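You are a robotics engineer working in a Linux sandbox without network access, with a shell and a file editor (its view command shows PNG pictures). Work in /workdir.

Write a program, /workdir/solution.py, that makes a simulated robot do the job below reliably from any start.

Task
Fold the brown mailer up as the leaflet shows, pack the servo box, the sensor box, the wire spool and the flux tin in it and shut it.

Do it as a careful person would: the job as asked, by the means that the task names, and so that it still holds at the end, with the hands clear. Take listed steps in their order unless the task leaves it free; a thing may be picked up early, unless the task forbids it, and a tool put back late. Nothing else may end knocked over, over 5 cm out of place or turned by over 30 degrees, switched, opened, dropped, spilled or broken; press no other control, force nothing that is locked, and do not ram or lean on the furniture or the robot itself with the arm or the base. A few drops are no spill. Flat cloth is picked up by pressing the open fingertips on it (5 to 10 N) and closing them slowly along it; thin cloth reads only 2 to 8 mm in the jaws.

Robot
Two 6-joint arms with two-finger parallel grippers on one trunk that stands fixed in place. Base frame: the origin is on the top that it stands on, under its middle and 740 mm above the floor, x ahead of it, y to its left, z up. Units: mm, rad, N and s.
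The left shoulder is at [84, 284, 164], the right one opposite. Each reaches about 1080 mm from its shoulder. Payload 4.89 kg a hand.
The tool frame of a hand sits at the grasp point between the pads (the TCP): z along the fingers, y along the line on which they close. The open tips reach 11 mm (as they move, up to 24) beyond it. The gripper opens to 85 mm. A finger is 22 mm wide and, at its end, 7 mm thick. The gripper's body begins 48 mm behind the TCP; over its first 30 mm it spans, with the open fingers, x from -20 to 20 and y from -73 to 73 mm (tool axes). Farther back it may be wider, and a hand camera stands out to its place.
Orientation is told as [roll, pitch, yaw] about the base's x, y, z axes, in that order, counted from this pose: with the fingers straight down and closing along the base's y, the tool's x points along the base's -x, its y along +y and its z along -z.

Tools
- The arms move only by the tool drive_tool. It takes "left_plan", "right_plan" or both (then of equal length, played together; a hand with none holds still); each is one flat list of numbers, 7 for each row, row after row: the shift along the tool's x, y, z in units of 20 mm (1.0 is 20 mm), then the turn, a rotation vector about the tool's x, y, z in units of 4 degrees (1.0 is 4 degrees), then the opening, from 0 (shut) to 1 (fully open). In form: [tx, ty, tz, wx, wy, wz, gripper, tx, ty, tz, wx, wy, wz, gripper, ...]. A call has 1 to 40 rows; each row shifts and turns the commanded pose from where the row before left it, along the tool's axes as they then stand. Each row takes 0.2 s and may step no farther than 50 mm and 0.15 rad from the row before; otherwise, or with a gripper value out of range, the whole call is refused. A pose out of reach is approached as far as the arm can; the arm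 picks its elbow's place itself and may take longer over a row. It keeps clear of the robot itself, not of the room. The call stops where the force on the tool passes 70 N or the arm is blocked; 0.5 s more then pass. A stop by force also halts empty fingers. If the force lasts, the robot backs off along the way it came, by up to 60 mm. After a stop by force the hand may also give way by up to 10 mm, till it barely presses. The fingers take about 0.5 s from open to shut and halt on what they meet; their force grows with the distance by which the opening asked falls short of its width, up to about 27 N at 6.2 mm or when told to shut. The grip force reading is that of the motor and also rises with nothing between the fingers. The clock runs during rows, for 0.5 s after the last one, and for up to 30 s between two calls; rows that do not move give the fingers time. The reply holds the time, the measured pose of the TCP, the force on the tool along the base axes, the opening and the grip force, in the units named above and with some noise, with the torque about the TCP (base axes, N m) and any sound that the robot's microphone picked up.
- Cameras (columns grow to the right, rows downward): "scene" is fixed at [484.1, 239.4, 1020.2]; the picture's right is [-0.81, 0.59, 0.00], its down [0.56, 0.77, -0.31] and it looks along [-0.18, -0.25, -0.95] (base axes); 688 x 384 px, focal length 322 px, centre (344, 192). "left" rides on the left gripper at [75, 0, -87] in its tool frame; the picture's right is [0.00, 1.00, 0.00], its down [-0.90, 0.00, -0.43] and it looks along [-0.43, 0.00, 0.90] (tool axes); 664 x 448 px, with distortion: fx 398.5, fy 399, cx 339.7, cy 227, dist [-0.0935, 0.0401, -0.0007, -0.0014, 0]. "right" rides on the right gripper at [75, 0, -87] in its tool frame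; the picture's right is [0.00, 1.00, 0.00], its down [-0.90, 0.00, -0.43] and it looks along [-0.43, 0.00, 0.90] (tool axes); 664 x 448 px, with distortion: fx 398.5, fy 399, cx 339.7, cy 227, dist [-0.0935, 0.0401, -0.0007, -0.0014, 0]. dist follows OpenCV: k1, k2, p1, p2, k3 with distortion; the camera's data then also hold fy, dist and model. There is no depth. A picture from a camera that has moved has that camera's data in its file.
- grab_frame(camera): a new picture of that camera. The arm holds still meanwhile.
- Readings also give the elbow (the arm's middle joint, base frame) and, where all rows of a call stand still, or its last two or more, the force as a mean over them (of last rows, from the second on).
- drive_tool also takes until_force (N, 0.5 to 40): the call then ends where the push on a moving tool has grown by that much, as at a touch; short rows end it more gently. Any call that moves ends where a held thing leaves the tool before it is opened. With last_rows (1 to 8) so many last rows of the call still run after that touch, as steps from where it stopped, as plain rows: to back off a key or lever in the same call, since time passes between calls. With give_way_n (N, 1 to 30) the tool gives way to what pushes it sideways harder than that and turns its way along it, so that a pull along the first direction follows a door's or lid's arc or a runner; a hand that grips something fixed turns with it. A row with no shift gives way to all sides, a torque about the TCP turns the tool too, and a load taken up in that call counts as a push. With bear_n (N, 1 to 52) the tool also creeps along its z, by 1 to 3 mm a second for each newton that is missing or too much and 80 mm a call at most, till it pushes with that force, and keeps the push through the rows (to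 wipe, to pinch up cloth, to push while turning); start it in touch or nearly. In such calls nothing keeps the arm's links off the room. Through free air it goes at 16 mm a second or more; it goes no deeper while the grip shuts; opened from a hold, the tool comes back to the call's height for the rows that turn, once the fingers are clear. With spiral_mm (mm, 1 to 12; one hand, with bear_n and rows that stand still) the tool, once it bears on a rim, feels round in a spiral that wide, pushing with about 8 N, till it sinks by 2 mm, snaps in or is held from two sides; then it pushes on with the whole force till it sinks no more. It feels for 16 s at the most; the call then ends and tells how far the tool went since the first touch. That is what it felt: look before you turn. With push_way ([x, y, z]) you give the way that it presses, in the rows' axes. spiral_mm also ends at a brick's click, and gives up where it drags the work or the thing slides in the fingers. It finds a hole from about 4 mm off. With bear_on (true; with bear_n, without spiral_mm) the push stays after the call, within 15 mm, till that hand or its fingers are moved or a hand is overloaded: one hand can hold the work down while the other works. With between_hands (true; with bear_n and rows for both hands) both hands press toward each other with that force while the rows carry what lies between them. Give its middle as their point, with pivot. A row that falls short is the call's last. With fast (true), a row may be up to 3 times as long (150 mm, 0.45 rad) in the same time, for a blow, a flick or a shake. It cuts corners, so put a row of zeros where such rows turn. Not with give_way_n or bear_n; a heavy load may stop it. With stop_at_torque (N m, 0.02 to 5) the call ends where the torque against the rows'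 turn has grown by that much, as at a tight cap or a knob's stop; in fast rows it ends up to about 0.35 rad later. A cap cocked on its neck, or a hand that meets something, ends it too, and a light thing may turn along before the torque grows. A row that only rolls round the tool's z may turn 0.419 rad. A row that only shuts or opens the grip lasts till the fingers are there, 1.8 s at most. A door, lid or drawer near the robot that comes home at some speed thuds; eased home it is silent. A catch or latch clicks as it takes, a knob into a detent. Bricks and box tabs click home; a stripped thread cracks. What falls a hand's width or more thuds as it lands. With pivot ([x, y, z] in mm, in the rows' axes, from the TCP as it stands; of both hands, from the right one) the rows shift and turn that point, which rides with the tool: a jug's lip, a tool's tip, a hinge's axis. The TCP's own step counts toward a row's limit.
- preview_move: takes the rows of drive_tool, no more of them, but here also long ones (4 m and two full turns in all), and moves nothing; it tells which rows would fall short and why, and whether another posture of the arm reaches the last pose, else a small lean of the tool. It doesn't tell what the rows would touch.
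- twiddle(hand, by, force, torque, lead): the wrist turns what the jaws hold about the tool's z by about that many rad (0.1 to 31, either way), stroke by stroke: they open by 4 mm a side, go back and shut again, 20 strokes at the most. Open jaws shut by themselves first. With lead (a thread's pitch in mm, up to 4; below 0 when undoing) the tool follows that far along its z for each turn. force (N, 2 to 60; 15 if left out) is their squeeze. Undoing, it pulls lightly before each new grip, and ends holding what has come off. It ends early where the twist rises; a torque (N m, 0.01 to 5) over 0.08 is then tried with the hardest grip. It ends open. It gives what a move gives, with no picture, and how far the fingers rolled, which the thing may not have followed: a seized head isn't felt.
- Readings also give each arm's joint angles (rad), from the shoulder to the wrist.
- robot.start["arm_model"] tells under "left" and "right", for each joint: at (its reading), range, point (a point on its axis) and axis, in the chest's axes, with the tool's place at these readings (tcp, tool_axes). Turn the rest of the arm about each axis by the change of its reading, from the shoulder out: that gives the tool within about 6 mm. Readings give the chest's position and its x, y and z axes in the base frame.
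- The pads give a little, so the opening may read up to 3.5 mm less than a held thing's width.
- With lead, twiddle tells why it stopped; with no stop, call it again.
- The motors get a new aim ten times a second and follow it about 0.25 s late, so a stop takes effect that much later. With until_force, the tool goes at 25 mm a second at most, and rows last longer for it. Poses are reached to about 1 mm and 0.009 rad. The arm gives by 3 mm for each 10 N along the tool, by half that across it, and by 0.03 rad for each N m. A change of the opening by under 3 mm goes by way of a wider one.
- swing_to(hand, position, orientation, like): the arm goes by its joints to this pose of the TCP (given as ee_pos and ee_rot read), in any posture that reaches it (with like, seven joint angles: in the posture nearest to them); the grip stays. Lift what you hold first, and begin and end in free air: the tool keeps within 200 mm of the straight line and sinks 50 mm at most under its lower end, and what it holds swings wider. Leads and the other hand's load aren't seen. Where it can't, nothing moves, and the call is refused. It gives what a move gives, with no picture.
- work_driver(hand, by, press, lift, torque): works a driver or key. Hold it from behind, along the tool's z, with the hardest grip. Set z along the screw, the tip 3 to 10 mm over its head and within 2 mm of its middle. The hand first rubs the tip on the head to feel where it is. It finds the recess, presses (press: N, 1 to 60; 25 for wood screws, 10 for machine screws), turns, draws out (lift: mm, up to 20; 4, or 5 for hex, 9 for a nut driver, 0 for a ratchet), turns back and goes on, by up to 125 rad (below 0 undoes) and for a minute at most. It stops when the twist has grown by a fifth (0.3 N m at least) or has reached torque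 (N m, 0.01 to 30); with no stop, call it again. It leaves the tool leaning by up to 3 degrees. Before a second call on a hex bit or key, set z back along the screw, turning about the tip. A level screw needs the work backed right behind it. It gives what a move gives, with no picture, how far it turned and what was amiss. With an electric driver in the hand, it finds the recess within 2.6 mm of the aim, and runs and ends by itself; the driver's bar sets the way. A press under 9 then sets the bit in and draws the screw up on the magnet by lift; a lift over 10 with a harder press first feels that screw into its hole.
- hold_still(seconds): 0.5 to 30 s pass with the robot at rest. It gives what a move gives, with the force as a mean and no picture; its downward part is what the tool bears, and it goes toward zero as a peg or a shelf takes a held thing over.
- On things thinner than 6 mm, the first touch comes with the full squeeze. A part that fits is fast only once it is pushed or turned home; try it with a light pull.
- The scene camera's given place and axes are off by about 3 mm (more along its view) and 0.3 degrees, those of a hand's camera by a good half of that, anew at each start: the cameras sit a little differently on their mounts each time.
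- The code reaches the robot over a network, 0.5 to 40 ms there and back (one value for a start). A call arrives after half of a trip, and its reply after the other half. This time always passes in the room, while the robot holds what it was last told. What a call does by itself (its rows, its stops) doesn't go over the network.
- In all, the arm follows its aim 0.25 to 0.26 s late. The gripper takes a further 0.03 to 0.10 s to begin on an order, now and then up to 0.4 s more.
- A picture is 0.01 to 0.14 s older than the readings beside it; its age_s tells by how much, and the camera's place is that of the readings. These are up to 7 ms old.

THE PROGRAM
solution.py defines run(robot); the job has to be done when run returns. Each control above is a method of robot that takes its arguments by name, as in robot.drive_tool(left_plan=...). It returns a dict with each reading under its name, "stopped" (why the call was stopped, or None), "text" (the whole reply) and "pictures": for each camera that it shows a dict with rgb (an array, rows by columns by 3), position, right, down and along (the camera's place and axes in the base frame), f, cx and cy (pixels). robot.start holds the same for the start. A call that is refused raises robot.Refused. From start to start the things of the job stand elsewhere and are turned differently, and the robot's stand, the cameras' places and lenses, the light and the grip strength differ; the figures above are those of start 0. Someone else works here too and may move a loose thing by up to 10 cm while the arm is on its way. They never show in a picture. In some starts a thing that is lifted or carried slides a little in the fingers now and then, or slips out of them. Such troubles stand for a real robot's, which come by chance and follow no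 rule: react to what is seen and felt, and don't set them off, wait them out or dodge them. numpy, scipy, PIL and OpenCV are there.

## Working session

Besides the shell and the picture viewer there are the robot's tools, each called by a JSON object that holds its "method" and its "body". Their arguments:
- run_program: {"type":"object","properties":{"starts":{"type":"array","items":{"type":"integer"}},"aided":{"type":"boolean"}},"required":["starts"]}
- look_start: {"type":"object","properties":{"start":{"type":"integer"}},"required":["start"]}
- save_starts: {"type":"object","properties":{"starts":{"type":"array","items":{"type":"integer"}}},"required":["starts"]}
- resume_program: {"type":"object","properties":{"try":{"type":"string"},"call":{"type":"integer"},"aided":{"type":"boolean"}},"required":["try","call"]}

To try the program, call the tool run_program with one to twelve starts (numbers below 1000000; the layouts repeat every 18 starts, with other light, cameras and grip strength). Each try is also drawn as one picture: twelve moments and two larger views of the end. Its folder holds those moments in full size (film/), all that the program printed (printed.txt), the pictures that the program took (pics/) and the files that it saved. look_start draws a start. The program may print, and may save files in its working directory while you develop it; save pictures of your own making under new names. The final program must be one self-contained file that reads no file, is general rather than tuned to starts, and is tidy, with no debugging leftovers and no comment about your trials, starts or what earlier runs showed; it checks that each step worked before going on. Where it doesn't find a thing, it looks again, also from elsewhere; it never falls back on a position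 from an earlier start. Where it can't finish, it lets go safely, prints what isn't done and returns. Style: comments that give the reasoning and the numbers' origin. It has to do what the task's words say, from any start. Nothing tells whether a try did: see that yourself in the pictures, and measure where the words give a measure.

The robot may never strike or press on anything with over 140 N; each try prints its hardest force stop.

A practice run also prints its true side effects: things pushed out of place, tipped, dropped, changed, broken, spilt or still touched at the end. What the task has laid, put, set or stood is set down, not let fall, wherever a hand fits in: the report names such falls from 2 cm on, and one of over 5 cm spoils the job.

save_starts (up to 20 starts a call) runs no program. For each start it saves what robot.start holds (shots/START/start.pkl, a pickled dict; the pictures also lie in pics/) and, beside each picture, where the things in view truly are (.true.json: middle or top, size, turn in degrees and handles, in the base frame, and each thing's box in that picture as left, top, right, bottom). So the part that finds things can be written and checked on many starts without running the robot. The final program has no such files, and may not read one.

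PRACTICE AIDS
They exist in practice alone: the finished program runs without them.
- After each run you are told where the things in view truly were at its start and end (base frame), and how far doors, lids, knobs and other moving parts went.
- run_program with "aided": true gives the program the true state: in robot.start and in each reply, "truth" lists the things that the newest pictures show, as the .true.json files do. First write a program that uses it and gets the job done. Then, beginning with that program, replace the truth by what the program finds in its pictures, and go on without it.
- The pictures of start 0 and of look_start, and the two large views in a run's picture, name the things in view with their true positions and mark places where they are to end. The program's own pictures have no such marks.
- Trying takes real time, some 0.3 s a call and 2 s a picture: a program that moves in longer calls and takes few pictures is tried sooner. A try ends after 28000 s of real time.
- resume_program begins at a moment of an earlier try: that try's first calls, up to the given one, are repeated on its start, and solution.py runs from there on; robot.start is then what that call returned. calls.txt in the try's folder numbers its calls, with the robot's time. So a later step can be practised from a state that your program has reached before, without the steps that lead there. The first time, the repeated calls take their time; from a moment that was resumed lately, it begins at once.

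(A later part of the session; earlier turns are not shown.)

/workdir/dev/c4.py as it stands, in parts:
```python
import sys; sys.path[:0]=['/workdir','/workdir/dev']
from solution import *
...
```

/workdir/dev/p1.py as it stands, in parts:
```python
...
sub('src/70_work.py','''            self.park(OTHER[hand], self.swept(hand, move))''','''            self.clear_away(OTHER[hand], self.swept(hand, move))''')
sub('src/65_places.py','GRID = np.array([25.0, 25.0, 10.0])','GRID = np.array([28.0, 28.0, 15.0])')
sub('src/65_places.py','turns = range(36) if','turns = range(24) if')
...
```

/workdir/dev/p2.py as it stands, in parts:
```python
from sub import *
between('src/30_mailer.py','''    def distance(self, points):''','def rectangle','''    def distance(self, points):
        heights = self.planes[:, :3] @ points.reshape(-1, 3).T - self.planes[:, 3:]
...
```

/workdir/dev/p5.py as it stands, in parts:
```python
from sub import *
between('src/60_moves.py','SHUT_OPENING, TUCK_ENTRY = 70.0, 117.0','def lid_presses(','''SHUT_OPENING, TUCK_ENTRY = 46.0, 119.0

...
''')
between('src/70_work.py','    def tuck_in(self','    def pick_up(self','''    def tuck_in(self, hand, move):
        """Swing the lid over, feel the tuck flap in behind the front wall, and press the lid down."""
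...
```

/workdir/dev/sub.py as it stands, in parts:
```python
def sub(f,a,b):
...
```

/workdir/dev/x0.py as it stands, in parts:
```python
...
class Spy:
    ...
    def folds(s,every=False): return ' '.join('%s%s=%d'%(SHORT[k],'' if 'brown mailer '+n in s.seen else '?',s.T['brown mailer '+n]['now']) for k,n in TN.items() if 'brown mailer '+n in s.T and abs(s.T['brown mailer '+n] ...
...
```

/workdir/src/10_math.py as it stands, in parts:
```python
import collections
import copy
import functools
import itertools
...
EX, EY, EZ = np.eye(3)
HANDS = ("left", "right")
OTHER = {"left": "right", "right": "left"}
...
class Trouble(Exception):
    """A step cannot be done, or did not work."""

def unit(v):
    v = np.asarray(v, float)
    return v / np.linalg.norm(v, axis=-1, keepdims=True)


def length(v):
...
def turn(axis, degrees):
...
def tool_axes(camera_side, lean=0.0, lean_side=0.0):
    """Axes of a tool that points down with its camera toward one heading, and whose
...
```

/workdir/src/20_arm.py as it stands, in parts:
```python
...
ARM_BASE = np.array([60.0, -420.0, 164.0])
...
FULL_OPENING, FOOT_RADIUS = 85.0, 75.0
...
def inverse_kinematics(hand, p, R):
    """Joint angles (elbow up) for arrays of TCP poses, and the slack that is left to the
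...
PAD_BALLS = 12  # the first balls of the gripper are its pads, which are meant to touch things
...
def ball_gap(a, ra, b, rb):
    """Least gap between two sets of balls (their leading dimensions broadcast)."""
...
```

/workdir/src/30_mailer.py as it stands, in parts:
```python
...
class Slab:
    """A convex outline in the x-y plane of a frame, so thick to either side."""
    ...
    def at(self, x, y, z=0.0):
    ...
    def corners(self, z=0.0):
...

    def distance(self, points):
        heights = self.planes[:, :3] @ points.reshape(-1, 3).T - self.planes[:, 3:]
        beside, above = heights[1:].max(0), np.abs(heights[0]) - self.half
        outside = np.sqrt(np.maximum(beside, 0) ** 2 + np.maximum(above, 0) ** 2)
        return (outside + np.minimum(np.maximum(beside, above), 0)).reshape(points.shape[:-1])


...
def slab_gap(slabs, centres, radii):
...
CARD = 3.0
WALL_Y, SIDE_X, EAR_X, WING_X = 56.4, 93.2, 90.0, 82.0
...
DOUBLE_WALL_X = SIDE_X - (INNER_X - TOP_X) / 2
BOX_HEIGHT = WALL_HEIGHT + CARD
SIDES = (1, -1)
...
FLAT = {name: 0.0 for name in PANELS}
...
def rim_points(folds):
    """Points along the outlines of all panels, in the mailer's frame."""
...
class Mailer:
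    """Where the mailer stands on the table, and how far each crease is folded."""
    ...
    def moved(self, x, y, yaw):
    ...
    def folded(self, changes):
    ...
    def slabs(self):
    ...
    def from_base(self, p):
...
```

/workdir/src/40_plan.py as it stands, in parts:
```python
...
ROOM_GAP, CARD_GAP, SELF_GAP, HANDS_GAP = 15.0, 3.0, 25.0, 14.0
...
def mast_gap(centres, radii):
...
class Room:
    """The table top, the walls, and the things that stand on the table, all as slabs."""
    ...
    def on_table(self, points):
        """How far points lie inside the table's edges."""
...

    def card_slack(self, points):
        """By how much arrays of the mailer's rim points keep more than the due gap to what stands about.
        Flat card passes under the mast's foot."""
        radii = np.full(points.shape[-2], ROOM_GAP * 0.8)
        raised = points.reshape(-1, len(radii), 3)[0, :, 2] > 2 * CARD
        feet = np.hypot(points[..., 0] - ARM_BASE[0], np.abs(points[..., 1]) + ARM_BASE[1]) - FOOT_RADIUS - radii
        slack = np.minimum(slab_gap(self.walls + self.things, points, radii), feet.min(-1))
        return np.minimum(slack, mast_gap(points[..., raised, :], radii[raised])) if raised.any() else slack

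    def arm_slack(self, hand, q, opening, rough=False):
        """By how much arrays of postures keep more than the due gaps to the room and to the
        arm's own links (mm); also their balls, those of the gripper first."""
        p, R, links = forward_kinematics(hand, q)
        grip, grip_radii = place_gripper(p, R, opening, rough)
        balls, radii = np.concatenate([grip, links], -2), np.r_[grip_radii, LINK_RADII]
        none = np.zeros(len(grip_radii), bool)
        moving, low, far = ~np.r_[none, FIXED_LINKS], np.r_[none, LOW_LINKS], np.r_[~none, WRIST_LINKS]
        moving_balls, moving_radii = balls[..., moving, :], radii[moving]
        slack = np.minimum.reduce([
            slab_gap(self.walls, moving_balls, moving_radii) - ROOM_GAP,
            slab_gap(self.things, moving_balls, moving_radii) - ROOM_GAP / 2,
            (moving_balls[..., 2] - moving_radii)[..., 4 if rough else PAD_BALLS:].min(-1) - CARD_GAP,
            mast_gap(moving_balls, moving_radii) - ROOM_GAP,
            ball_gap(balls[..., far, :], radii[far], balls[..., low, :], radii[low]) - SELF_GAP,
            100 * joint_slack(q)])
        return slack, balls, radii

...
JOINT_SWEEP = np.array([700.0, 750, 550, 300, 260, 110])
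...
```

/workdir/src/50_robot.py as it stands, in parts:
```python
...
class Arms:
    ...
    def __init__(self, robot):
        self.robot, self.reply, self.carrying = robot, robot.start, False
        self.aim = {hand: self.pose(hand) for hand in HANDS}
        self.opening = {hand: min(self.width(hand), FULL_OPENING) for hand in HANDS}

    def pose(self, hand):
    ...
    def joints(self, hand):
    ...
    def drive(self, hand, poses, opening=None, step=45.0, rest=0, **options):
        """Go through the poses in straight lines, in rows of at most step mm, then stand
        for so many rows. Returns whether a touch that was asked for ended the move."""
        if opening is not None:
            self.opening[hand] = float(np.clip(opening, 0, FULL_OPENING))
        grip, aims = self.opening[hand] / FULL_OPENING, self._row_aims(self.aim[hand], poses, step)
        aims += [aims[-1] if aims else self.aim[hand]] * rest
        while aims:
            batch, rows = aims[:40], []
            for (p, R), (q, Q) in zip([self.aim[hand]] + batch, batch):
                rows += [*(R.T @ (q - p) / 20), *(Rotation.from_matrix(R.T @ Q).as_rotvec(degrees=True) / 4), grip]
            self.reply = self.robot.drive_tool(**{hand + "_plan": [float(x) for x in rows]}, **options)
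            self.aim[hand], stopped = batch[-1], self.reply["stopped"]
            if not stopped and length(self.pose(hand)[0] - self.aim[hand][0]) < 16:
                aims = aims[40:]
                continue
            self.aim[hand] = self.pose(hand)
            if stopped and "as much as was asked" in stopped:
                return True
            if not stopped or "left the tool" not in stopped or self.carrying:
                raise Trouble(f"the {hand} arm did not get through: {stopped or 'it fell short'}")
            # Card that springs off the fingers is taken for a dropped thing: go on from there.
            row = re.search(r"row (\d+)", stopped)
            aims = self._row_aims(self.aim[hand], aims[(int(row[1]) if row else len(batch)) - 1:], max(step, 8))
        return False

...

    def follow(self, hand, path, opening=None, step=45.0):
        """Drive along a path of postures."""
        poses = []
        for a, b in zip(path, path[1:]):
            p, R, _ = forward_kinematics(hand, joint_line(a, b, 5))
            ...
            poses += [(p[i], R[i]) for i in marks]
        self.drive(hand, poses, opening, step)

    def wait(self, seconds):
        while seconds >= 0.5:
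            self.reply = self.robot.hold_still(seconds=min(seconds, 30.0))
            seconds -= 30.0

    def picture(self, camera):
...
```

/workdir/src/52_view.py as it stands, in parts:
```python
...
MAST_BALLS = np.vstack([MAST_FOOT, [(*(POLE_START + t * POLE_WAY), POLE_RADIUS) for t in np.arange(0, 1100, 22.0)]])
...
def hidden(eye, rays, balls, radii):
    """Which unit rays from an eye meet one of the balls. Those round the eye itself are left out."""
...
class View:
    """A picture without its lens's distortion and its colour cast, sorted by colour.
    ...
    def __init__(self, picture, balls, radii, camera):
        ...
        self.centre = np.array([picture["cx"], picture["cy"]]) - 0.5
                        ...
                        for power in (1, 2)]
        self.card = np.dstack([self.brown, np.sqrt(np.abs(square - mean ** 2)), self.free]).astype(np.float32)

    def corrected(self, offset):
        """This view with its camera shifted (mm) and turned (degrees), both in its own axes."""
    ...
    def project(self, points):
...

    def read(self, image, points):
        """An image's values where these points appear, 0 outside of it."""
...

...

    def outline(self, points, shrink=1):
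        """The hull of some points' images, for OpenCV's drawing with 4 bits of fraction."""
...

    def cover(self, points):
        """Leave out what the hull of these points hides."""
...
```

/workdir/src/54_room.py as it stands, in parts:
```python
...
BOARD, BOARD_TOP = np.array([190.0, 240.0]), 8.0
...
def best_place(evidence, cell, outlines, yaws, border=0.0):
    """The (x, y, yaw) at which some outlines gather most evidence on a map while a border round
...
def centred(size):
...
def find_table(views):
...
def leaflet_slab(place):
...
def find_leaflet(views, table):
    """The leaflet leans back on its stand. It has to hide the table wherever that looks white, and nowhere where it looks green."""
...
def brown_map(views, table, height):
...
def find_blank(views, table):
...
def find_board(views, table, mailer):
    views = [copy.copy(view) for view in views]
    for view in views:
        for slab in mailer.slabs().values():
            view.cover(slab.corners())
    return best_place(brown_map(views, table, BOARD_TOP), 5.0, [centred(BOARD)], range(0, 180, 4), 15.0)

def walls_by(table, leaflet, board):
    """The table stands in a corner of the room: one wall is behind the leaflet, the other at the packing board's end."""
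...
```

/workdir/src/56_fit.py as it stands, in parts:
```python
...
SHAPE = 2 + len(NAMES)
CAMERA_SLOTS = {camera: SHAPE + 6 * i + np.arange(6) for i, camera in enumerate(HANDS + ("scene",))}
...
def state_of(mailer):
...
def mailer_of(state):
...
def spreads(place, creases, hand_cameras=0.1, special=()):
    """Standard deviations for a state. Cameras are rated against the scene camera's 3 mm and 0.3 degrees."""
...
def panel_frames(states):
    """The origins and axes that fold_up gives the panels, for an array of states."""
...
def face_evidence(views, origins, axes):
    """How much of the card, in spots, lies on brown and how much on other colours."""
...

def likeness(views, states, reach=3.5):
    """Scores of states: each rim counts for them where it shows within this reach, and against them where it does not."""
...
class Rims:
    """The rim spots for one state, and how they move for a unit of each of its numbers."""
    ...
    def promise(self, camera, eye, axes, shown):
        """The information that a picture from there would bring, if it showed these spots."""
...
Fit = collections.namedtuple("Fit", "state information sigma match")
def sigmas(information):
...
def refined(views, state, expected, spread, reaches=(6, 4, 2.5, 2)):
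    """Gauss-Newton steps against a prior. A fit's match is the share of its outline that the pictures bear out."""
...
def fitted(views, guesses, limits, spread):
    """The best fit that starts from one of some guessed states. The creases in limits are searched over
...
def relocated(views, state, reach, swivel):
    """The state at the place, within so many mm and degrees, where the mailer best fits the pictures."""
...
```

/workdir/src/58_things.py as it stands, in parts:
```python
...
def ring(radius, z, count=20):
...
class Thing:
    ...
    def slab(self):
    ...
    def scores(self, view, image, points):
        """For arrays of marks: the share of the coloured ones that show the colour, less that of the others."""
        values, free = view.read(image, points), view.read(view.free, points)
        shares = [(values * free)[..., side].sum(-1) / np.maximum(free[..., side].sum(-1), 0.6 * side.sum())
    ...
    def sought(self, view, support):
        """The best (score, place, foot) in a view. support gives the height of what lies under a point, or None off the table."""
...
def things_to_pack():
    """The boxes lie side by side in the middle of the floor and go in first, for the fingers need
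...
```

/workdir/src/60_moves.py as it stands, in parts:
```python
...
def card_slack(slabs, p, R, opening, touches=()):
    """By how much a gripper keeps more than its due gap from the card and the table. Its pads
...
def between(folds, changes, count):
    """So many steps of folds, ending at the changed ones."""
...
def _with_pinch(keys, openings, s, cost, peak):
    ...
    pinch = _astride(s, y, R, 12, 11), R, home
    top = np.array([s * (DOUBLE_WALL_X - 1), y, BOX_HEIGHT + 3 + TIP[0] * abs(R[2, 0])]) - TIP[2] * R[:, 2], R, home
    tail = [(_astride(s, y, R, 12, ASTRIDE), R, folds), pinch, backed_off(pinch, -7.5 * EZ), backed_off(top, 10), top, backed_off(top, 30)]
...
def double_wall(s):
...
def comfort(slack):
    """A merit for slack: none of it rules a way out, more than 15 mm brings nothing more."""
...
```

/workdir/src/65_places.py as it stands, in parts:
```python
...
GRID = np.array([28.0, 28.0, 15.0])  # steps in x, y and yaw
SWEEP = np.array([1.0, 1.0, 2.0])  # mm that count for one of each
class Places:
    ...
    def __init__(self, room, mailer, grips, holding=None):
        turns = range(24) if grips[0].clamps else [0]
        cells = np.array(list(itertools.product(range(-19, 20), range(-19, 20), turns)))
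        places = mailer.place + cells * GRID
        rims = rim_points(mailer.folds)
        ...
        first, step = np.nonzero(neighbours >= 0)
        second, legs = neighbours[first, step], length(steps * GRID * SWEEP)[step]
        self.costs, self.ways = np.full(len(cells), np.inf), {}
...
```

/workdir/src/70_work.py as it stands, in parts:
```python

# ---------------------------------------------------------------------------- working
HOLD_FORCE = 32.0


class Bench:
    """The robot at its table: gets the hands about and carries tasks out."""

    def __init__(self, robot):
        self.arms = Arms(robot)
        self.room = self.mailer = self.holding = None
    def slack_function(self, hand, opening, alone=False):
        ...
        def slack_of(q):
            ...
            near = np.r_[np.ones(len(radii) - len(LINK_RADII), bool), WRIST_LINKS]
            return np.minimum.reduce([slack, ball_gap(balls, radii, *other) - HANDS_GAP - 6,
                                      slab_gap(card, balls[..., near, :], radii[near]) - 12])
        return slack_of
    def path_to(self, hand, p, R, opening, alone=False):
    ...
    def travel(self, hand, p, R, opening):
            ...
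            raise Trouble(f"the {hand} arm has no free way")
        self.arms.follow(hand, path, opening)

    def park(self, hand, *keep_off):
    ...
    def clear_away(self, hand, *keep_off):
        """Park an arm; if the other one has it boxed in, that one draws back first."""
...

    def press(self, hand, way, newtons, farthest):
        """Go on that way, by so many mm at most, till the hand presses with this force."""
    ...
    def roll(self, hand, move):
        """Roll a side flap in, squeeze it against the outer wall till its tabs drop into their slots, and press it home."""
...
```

```bash
cd /workdir && python3 - <<'E'
import sys; sys.path.insert(0,'dev')
from sub import *
# --- Arms
f='src/50_robot.py'
sub(f,"self.robot, self.reply, self.carrying = robot, robot.start, False","self.robot, self.reply, self.carrying, self.clicks = robot, robot.start, False, 0")
sub(f,'''            self.aim[hand], stopped = batch[-1], self.reply["stopped"]
''','''            self.aim[hand], stopped = batch[-1], self.reply["stopped"]
            self.clicks += self.reply["text"].count("click")
''')
sub(f,'''            self.aim[hand] = self.pose(hand)
            if stopped and "as much as was asked" in stopped:
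                return True
''','''            other, other_aim = OTHER[hand], self.aim[OTHER[hand]]
            self.aim.update({h: self.pose(h) for h in (HANDS if stopped else [hand])})
            touched = stopped and "as much as was asked" in stopped
            harmless = stopped and "left the tool" in stopped and not self.carrying
            # A stop makes both arms settle where they are, which takes the push off a holding hand.
            if (touched or harmless) and length(other_aim[0] - self.aim[other][0]) > 2:
                self.drive(other, [other_aim], step=3)
            if touched:
                return True
''')
sub(f,'''            if not stopped or "left the tool" not in stopped or self.carrying:
''','''            if not harmless:
''')
sub(f,"def follow(self, hand, path, opening=None, step=45.0):","def follow(self, hand, path, opening=None, step=45.0, rest=0):")
sub(f,"self.drive(hand, poses, opening, step)\n","self.drive(hand, poses, opening, step, rest)\n")
sub(f,'''            self.reply = self.robot.hold_still(seconds=min(seconds, 30.0))
''','''            self.reply = self.robot.hold_still(seconds=min(seconds, 30.0))
            self.clicks += self.reply["text"].count("click")
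''')
# --- room
between('src/40_plan.py','    def card_slack(self, points):','    def arm_slack','''    def card_slack(self, points):
        """By how much arrays of the mailer's rim points keep more than the due gap to what stands about.
        Flat card passes under the feet of the mast and the arms."""
        radii = np.full(points.shape[-2], ROOM_GAP * 0.8)
        slack = slab_gap(self.walls + self.things, points, radii)
        raised = points.reshape(-1, len(radii), 3)[0, :, 2] > 2 * CARD
        if not raised.any():
            return slack
        points, radii = points[..., raised, :], radii[raised]
        feet = np.hypot(points[..., 0] - ARM_BASE[0], np.abs(points[..., 1]) + ARM_BASE[1]) - FOOT_RADIUS - radii
        return np.minimum.reduce([slack, feet.min(-1), mast_gap(points, radii)])

''')
# --- places
f='src/65_places.py'
sub(f,'''        turns = range(24) if grips[0].clamps else [0]
''','''        # Fingertips that only press on the card can shift it a little way, and cannot turn it.
        turns, grid = (range(24), GRID) if grips[0].clamps else ([0], GRID / 2)
''')
sub(f,"mailer.place + cells * GRID","mailer.place + cells * grid")
sub(f,"length(steps * GRID * SWEEP)","length(steps * grid * SWEEP)")
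sub('src/60_moves.py',"s * (DOUBLE_WALL_X - 1), y, BOX_HEIGHT + 3","s * (DOUBLE_WALL_X - 3), y, BOX_HEIGHT + 3")
sub('src/10_math.py','''

def unit(v):''','''

class Surprise(Trouble):
    """Something is not where it was when a step was planned."""


def unit(v):''')

# --- split Bench
s=open('src/70_work.py').read()
i=s.index('    def press(self, hand, way'); head,tail=s[:i],s[i:]
open('src/70_bench.py','w').write(head.replace('''# ---------------------------------------------------------------------------- working
HOLD_FORCE = 32.0
''','''# ---------------------------------------------------------------------------- getting about
''').replace('gets the hands about and carries tasks out','gets the hands about').rstrip()+'\n\n')
open('src/74_work.py','w').write('''
# ---------------------------------------------------------------------------- working
HOLD_FORCE = 32.0


class Worker(Lookout):
    """Carries moves out."""

'''+tail)
import os; os.remove('src/70_work.py')
f='src/70_bench.py'
sub(f,'''            return np.minimum.reduce([slack, ball_gap(balls, radii, *other) - HANDS_GAP - 6,
''','''            if self.arms.carrying and not self.arms.opening[hand]:
                load = balls[..., :PAD_BALLS, :].mean(-2, keepdims=True)
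                slack = np.minimum(slack, slab_gap(card + self.room.things, load, LOAD_RADIUS))
            return np.minimum.reduce([slack, ball_gap(balls, radii, *other) - HANDS_GAP - 6,
''')
sub(f,'''getting about

''','''getting about
LOAD_RADIUS = np.array([42.0])  # round the middle of the pads, enough for any of the things to pack

''')
sub(f,"        self.arms.follow(hand, path, opening)\n","        self.arms.follow(hand, path, opening, rest=2)\n")
E
cat > src/72_look.py <<'E'

# ---------------------------------------------------------------------------- looking
CAMERA_PLACE, CAMERA_AXES = np.array([75.0, 0, -87]), unit([[0, 1, 0], [-0.9, 0, -0.43], [-0.43, 0, 0.9]])
CAMERA_FIELD = np.array([0.78, 0.53])  # tangents of half a picture's width and height
GAZE = unit([-0.23, 0, 0.97])  # the middle of what the fingers leave free of the picture, in tool axes
VIEW_TOOLS = np.array([tool_axes(side, lean, side + aside) for side in range(0, 360, 30)
                       for lean, aside in ((0, 0), (18, 0), (35, 0), (-15, 0), (25, 90), (25, -90))])
SEEN, HINTED = 0.42, 0.2  # scores of a thing that is plainly seen, and of a trace that is worth a closer look


def latched(folds, s):
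    """A side flap that is rolled in but not caught springs out to about 50 degrees."""
    return folds["outer", s] > 78 and folds["top", s] > 55


class Lookout(Bench):
    """Keeps track of the room, the mailer and the things to pack."""

    def __init__(self, robot):
        super().__init__(robot)
        self.mounts = {camera: np.zeros(6) for camera in CAMERA_SLOTS}
        self.things, self.leaflet, self.board = things_to_pack(), None, None

    def view(self, camera, picture=None):
        balls, radii = zip(*[self.arms.balls(hand) for hand in HANDS])
        return View(picture or self.arms.picture(camera), np.vstack(balls), np.concatenate(radii), camera).corrected(self.mounts[camera])

    def of_mailer(self, view):
        """The board and the leaflet's drawings are as brown as the mailer."""
        return view.without(self.leaflet.corners()).without(self.board.corners(BOARD_TOP / 2))

    def view_from_best(self, target, distances, doubt, hands=HANDS):
        """Take a free hand to a viewpoint, and a picture from there. doubt(hand, eye, axes, shown) is what
        a viewpoint would leave open, where shown(points) tells which of some points it sees."""
        arms, R = self.arms, np.tile(VIEW_TOOLS, (len(distances), 1, 1))
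        eyes = target - np.repeat(distances, len(VIEW_TOOLS))[:, None] * (R @ GAZE)
        p, options, rated = eyes - R @ CAMERA_PLACE, [], []
        for hand in hands:
            if not self.holding or self.holding[0] != hand:
                q, reach = inverse_kinematics(hand, p, R)
                some = np.flatnonzero(reach > 0)
                costs = (length((q[some] - arms.joints(hand)) * JOINT_SWEEP) / 600
                         - comfort(self.slack_function(hand, arms.opening[hand])(q[some]) - 5))
                options += [(cost, hand, i, q[i]) for cost, i in zip(costs, some) if np.isfinite(cost)]
        for cost, hand, i, q in sorted(options, key=lambda option: option[0])[:90]:
            if len(rated) > 3 and cost > min(rated)[0]:
                break
            own, other = self.room.arm_slack(hand, q, arms.opening[hand])[1:], arms.balls(OTHER[hand])
            balls, radii = np.vstack([own[0], other[0], MAST_BALLS[:, :3]]), np.r_[own[1], other[1], MAST_BALLS[:, 3]]
            axes = CAMERA_AXES @ R[i].T

            def shown(points):
                rays = unit(points - eyes[i])
                framed = (np.abs(rays @ axes[:2].T) < (rays @ axes[2])[:, None] * CAMERA_FIELD).all(1)
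                return framed & ~hidden(eyes[i], rays, balls, radii + 5)
            rated.append((cost + doubt(hand, eyes[i], axes, shown), hand, i))
        for _, hand, i in sorted(rated)[:5]:
            path = self.path_to(hand, p[i], R[i], arms.opening[hand])
            if path:
                arms.follow(hand, path, rest=2)
                return self.view(hand)
        raise Trouble("no hand gets to where it could look")

    def view_points(self, points, distances):
        return self.view_from_best(points.mean(0), distances, lambda hand, eye, axes, shown: 12 * (1 - shown(points).mean())
                                   + 4 * (1 - unit(eye - points.mean(0))[2]))

    def view_mailer(self, state, information, wanted, distances=(300, 380), hands=HANDS):
        """A view from where the standard deviations of a state would come closest to the wanted ones."""
        rims = Rims(state)
        weights = 0.3 + np.minimum(length(rims.motions[3:]).T @ (1 / wanted[3:SHAPE]), 1)

        def doubt(hand, eye, axes, shown):
            visible = shown(rims.points)
            return ((sigmas(information + rims.promise(hand, eye, axes, visible)) / wanted) ** 2).sum() + 3 * (1 - visible.mean())
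        return self.of_mailer(self.view_from_best(weights @ rims.points / weights.sum(), distances, doubt, hands))

    def find_room(self, views, margin):
        """Returns whether all was plainly seen. The leaflet and the board are taken so much bigger than they are."""
        table = find_table(views)
        leaflet, leaflet_score = find_leaflet(views, table)
        self.leaflet = leaflet_slab(leaflet)
        views = [view.without(self.leaflet.corners()) for view in views]
        blank, blank_score = find_blank(views, table)
        self.mailer = Mailer(*blank)
        board, board_score = find_board(views, table, self.mailer)
        self.board = Slab([*board[:2], BOARD_TOP / 2], turn(EZ, board[2]), centred(BOARD), BOARD_TOP / 2)
        loaded_board = Slab([*board[:2], 13], self.board.axes, centred(BOARD), 14)
        self.room = Room(table, walls_by(table, leaflet, board), [self.leaflet.grown(margin), loaded_board.grown(margin / 4)])
        return min(leaflet_score, blank_score, board_score) > 0.25

    def survey(self):
        """A first guess at the room from the start's pictures is enough to go and look at its parts."""
        views = [self.view(camera, picture) for camera, picture in self.arms.robot.start["pictures"].items()]
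        self.find_room(views, 40)
        for distances in ((450, 550), (350, 620), (400, 500)):
            for points in (self.board.corners(), self.leaflet.corners(), self.mailer.origin + rim_points(FLAT) @ self.mailer.axes.T):
                with contextlib.suppress(Trouble):
                    views.append(self.view_points(np.vstack([points, points.mean(0)]), distances))
            views.append(self.view("scene"))
            if self.find_room(views, 0):
                break
            self.find_room(views, 40)
            views = views[-8:]
        else:
            raise Trouble("the blank, the board or the leaflet was not found")
        self.calibrate()
        for view in views:
            self.note_things(view)

    def calibrate(self):
        """The flat blank, seen from several sides, tells how the hands' cameras sit on their mounts."""
        state, views = state_of(self.mailer), []
        spread, wanted = spreads(30, 0.01, 0.65), spreads(1.0, np.inf, 0.16)
        wanted[CAMERA_SLOTS["scene"]] = np.inf
        fit = Fit(state, np.diag(spread ** -2.0), spread, 1.0)
        for hand in HANDS:
            with contextlib.suppress(Trouble):
                self.clear_away(OTHER[hand], (self.mailer.origin + np.outer([100, 250, 400], EZ), np.full(3, 170.0)))
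            for _ in range(3):
                with contextlib.suppress(Trouble):
                    view = self.view_mailer(state, fit.information, wanted, (240, 360), [hand])
                    alone = self.judge([view], [state], {}, spreads(15, 0.01))
                    if alone.match < 0.7:
                        continue
                    # Pictures from before someone moved the blank are of no use any more.
                    views = views * bool(length((alone.state - state)[:3] * [1, 1, 3]) < 14) + [view]
                    state[:3] = alone.state[:3] if len(views) == 1 else state[:3]
                    fit = refined(views, state, state, spread, (8, 6, 4, 2.5, 2, 2))
                    state[:3], self.mailer = fit.state[:3], self.mailer.moved(*fit.state[:3])
        if not views:
            raise Trouble("the blank cannot be made out")
        self.mounts.update({hand: fit.state[CAMERA_SLOTS[hand]] for hand in HANDS})

    def judge(self, views, guesses, limits, spread):
        """The best fit near the guessed states; if that is poor, someone may have moved the mailer."""
        fit = fitted(views, guesses, limits, spread)
        if fit.match < 0.8 or stray_share(views, fit.state) > 0.12:
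            wide, spread = views + [self.of_mailer(self.view("scene"))], np.r_[10, 10, 4, spread[3:]]
            other = fitted(views, [relocated(wide, guess, 120, 24) for guess in guesses[:2]], limits, spread)
            fit = (fit, other)[np.argmax(likeness(wide, np.array([fit.state, other.state]), 6.0) + [3, 0])]
        return fit

    def spread(self, place, creases, limits=()):
        """A prior for the present state. A latched side holds its own creases and its ears fast."""
        fast = {name: 0.05 for s in SIDES if latched(self.mailer.folds, s) for name in double_wall(s)}
        return spreads(place, creases, special={**fast, **{name: 12 for name in limits}})

    def adopt(self, state):
        mailer = mailer_of(state)
        self.mailer = mailer.folded({name: 90.0 for s in SIDES if latched(mailer.folds, s) for name in double_wall(s)})

    def look(self, outcomes=({},), limits=None, place=4.0):
        """See what became of the mailer. Outcomes are likely changes of its folds, the likeliest first;
        limits are the ranges of the creases that may have changed, the one that matters most first."""
        limits, guesses = limits or {}, [state_of(self.mailer.folded(changes)) for changes in outcomes]
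        self.adopt(guesses[0])
        spread, views = self.spread(place, 2.0, limits), []
        wanted = spreads(0.9, np.inf, np.inf, {name: 5 if i else 1.8 for i, name in enumerate(limits)})
        wanted[CAMERA_SLOTS["scene"]] = np.inf
        fit = Fit(guesses[0], np.diag(spread ** -2.0), spread, 0.0)
        for _ in range(3):
            views.append(self.view_mailer(fit.state, fit.information, wanted))
            fit = self.judge(views, guesses, limits, spread)
            self.adopt(fit.state)
            if fit.match > 0.75 and (fit.sigma < 2 * wanted).all():
                return
        if fit.match < 0.55:
            raise Trouble("the mailer cannot be made out")

    def glance(self, hand):
        """Check and sharpen what is known of the mailer, from where a hand is about to go in."""
        view, before = self.view(hand), state_of(self.mailer)
        fit = self.judge([self.of_mailer(view)], [before], {}, self.spread(3.0, 1.5))
        self.adopt(fit.state)
        if length((fit.state - before)[:3] * [1, 1, 2]) > 14 or fit.match < 0.5:
            raise Surprise("the mailer is not as it was")
        return view

    def support(self, point):
        """The height of what a thing at this point would stand on; None off the table."""
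        if (np.abs(self.mailer.from_base(point)[:2]) < [SIDE_X, WALL_Y]).all():
            return CARD
        if self.board.distance(point * [1, 1, 0] + EZ) < 3:
            return BOARD_TOP
        return 0.0 if self.room.on_table(point) > 0 else None

    def note_things(self, view, things=None, enough=SEEN):
        """Take over the places of those things that a view shows, and return them. Off the board they are obstacles of their own."""
        view, found = view.without(self.leaflet.corners()), []
        for thing in things or self.things:
            score, place, foot = thing.sought(view, self.support)
            if score > enough:
                thing.place, thing.foot = place, foot
                found.append(thing)
        self.room.things[2:] = [thing.slab() for thing in self.things if thing.place is not None and not thing.foot]
        return found

    def search(self, thing):
        """Look for a thing: where it was, wherever the scene camera has a trace of it, and then all over the table."""
        def targets():
            if thing.place is not None:
                yield thing.slab().origin, 110
            yield self.board.origin, 150
            yield self.mailer.origin, 120
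            if self.note_things(self.view("scene"), [thing], HINTED):
                yield thing.slab().origin, 60
            spots = [self.room.table.at(x, y) for x in (-280, 0, 280) for y in (-450, -150, 150, 450)]
            yield from [(spot, 170) for spot in sorted(spots, key=lambda spot: length(spot - self.board.origin))]

        for middle, radius in targets():
            with contextlib.suppress(Trouble):
                points = middle + np.vstack([ring(radius, 0, 8), ring(radius / 3, 0, 8)])
                view = self.view_points(points, (330, 420))
                if thing in self.note_things(view, [other for other in self.things if other is thing or not other.packed]):
                    return
        raise Trouble(f"the {thing.name} was not found")

E
python3 - <<'E'
import sys; sys.path.insert(0,'/workdir/dev')
from sub import *
between('src/52_view.py','    def cover(self, points):',None,'''    def without(self, points):
        """This view, but for what the hull of these points hides."""
        view = copy.copy(self)
        if ((points - self.eye) @ self.axes[2]).min() > 1:
            view.free = cv2.fillConvexPoly(self.free.copy(), self.outline(points), 0, shift=4)
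        return view

''')
sub('src/52_view.py',"self.card = np.dstack([self.brown, np.sqrt(np.abs(square - mean ** 2)), self.free]).astype(np.float32)","self.contrast = np.sqrt(np.abs(square - mean ** 2))")
between('src/52_view.py','    def read(self, image, points):','    def outline','''    def read_all(self, images, points):
        """The values of some images where these points appear, 0 outside of them."""
        pixels = self.project(points).clip(-9, 4000).astype(np.float32)
        count = pixels[..., 0].size
        rows = np.resize(pixels, (count // 1000 + 1, 1000, 2))
        return [cv2.remap(image.astype(np.float32, copy=False), rows, None, cv2.INTER_LINEAR).ravel()[:count].reshape(pixels.shape[:-1])
                for image in images]

    def read(self, image, points):
        return self.read_all([image], points)[0]

    def read_card(self, points):
        return self.read_all([self.brown, self.contrast, self.free], points)

''')
between('src/52_view.py','    def outline','    def without','''    def outline(self, points):
        """The hull of some points' images, for OpenCV's drawing with 4 bits of fraction."""
        return cv2.convexHull(np.round(16 * self.project(points).clip(-4000, 4000)).astype(np.int32))

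''')
between('src/54_room.py','    views = [copy.copy(view)','    return best_place(brown_map(views, table, BOARD_TOP)','''    for slab in mailer.slabs().values():
        views = [view.without(slab.corners()) for view in views]
''')
sub('src/10_math.py','import copy\n','import contextlib\nimport copy\n')
sub('src/30_mailer.py','''    def distance(self, points):''','''    def grown(self, by):
        return Slab(self.origin, self.axes, self.outline + by * (self.normals + np.roll(self.normals, 1, 0)), self.half + by)

    def distance(self, points):''')
sub('src/56_fit.py','''def likeness(''','''def stray_share(views, state):
    on_brown, off_brown = face_evidence(views, *panel_frames(state[None]))
    return off_brown[0] / (on_brown[0] + off_brown[0] + 10)


def likeness(''')
sub('src/58_things.py',"values, free = view.read(image, points), view.read(view.free, points)","values, free = view.read_all([image, view.free], points)")
E
sed -n 1,130p src/74_work.py
```

```text
# ---------------------------------------------------------------------------- working
HOLD_FORCE = 32.0


class Worker(Lookout):
    """Carries moves out."""

    def press(self, hand, way, newtons, farthest):
        """Go on that way, by so many mm at most, till the hand presses with this force."""
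        arms = self.arms
        z = arms.aim[hand][1][:, 2]
        give = 0.15 * (way + z * (z @ way))  # the arm gives 0.3 mm per N along the tool, half that across
        gone = 0.0
        while gone < farthest:
            missing = newtons + arms.force(hand) @ way
            if missing < 0.15 * newtons:
                return
            step = give * missing if missing < newtons - 3 else way * min(2.5, newtons * give @ way)
            arms.shift(hand, step, step=2, rest=2)
            gone += length(step)
        raise Trouble(f"the {hand} hand met nothing to press on")

    def take_hold(self, hand, hold, *keep_off, newtons=HOLD_FORCE):
        """The other arm first gets clear of the hold and of some more sets of balls."""
        if self.holding == (hand, hold):
            try:
                return self.park(OTHER[hand], *keep_off) if keep_off else None
            except Trouble:
                pass
        self.let_go()
        poses = hold.poses(self.mailer, entering=True)
        self.clear_away(OTHER[hand], self.swept(hand, hold), *keep_off)
        self.travel(hand, *poses[0], hold.opening)
        self.arms.drive(hand, poses[1:3], step=25, rest=1)
        self.arms.drive(hand, poses[3:], step=5, rest=2)
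        self.holding = hand, hold
        if hold.clamps:
            self.arms.drive(hand, [], 0, rest=4)
            if hold.entry[0] is not hold.p:
                self.arms.drive(hand, hold.poses(self.mailer)[3:], step=2)
                self.press(hand, -EZ, 7, 6)
        else:
            self.press(hand, -EZ, newtons, 22)

    def let_go(self):
        if self.holding:
            (hand, hold), self.holding = self.holding, None
            poses = hold.poses(self.mailer)
            poses = [(p + (self.arms.aim[hand][0] - poses[3][0]) * [1, 1, 0], R) for p, R in poses]
            if hold.clamps:
                self.arms.drive(hand, [], hold.opening, rest=3)
            self.arms.drive(hand, poses[2:3], step=4)
            self.arms.drive(hand, poses[1::-1], step=30)

    def slide(self, hand, grip, chain):
        """Slide the mailer over the table through a chain of places."""
        p, axes = placed(chain, grip.p)
        R, rims = axes @ grip.R[3], placed(chain, rim_points(self.mailer.folds))[0]
        passed = self.room.pose_slack(hand, np.vstack([p[:, 3], p[-1]]), np.vstack([R, R[[-1] * 4]]), grip.opening)[2:]
        self.take_hold(hand, grip, passed, (rims, np.full(rims.shape[1], 10.0)))
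        p = p[:, 3]
        self.arms.drive(hand, zip(p + EZ, R), step=18)
        self.arms.drive(hand, [(p[-1], R[-1])], rest=1)
        self.mailer = self.mailer.moved(*chain[-1])

    def make_room(self, task):
        """Slide the mailer to a better place if the hands are cramped at this one."""
        here = task.staff(self.room, self.mailer, self.holding)
        if here and here[0] > task.ideal - 7:
            return
        folds = self.mailer.folds
        grips = [hold for hold in ON_FRONT if hold.cost < 0.7 and abs(hold.p[3, 0]) < 40]
        grips += [hold for s in SIDES if folds["inner", s] > 80 for hold in ON_DOUBLE_WALL[s] if hold.cost < 0.7 and hold.p[3, 1] == 0]
        grips += [self.holding[1]] if self.holding and self.holding[1] in ON_FRONT + ON_DOUBLE_WALL[1] + ON_DOUBLE_WALL[-1] else []
        grips = [grip for grip, slack in zip(grips, usable(grips, [folds])) if slack > 0]
        found = Places(self.room, self.mailer, grips, self.holding).best(
            lambda place: (task.staff(self.room, self.mailer.moved(*place)) or [-np.inf])[0], task.ideal - 3)
        if found and (not here or found[0] > here[0] + 1):
            self.slide(*found[1:])

    def prepare(self, task):
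        """Bring the hands into place for a task. Returns the working hand and its move."""
        staffing = task.staff(self.room, self.mailer, self.holding)
        if staffing is None:
            raise Trouble("the hands cannot get at the mailer")
        _, hand, move, hold = staffing
        if hold:
            self.take_hold(OTHER[hand], hold)
        else:
            self.let_go()
            self.clear_away(OTHER[hand], self.swept(hand, move))
        self.travel(hand, *move.poses(self.mailer)[0], move.openings[0])
        return hand, move

    def pick(self, hand, move):
        """Start a flat flap by the friction of the fingertips on its rim."""
        arms, mailer = self.arms, self.mailer
        poses = move.poses(mailer)
        (above, R), out = poses[1], mailer.axes @ move.out
        for newtons in move.newtons + np.array([0, 1, 2]):
            arms.drive(hand, poses[1:2], step=25, rest=2)
            # The tips have to bear lightly on the table to meet a rim that is only 3 mm high.
            arms.shift(hand, -EZ * (7.5 + arms.pose(hand)[0][2] - above[2]), step=3, rest=1)
            arms.shift(hand, -6 * out, step=3, rest=2)
            self.press(hand, -out, newtons, 16)
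            start = arms.aim[hand][0] * [1, 1, 0] + EZ * (above[2] - 6)
            start, radius = start - out, move.radius - 0.3 * newtons
            angles = np.radians(np.r_[0:6:1.5, 6:move.angle:3, move.angle])
            arms.drive(hand, [(start + radius * ((np.cos(a) - 1) * out + np.sin(a) * EZ), R) for a in angles], rest=15)
            lifted = arms.force(hand) @ out > 4
            arms.drive(hand, poses[3:], step=12)
            if lifted:
                return
        raise Trouble("the flap keeps slipping off the fingertips")

    def push(self, hand, move, dwell=0.0, tilt=0):
        """Push a flap over, hold it there while the crease takes its set, and ease it back. A side flap
        that lies flat is first laid on the fingertips by tilting the mailer."""
        poses = move.poses(self.mailer)
        self.arms.drive(hand, poses[1:2], step=25)
        if tilt:
            holder, hold = self.holding
            level = self.arms.aim[holder]
            self.arms.drive(holder, [self.mailer.to_base(*tilted(hold.p[3], hold.R[3], tilt))], step=3)
            self.arms.drive(hand, poses[2:3], step=8)
            self.arms.drive(holder, [level], step=3)
        self.arms.drive(hand, poses[2:move.peak + 1], step=8, rest=1)
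        self.arms.wait(dwell)
        self.arms.drive(hand, poses[move.peak + 1:-1], step=12)
```

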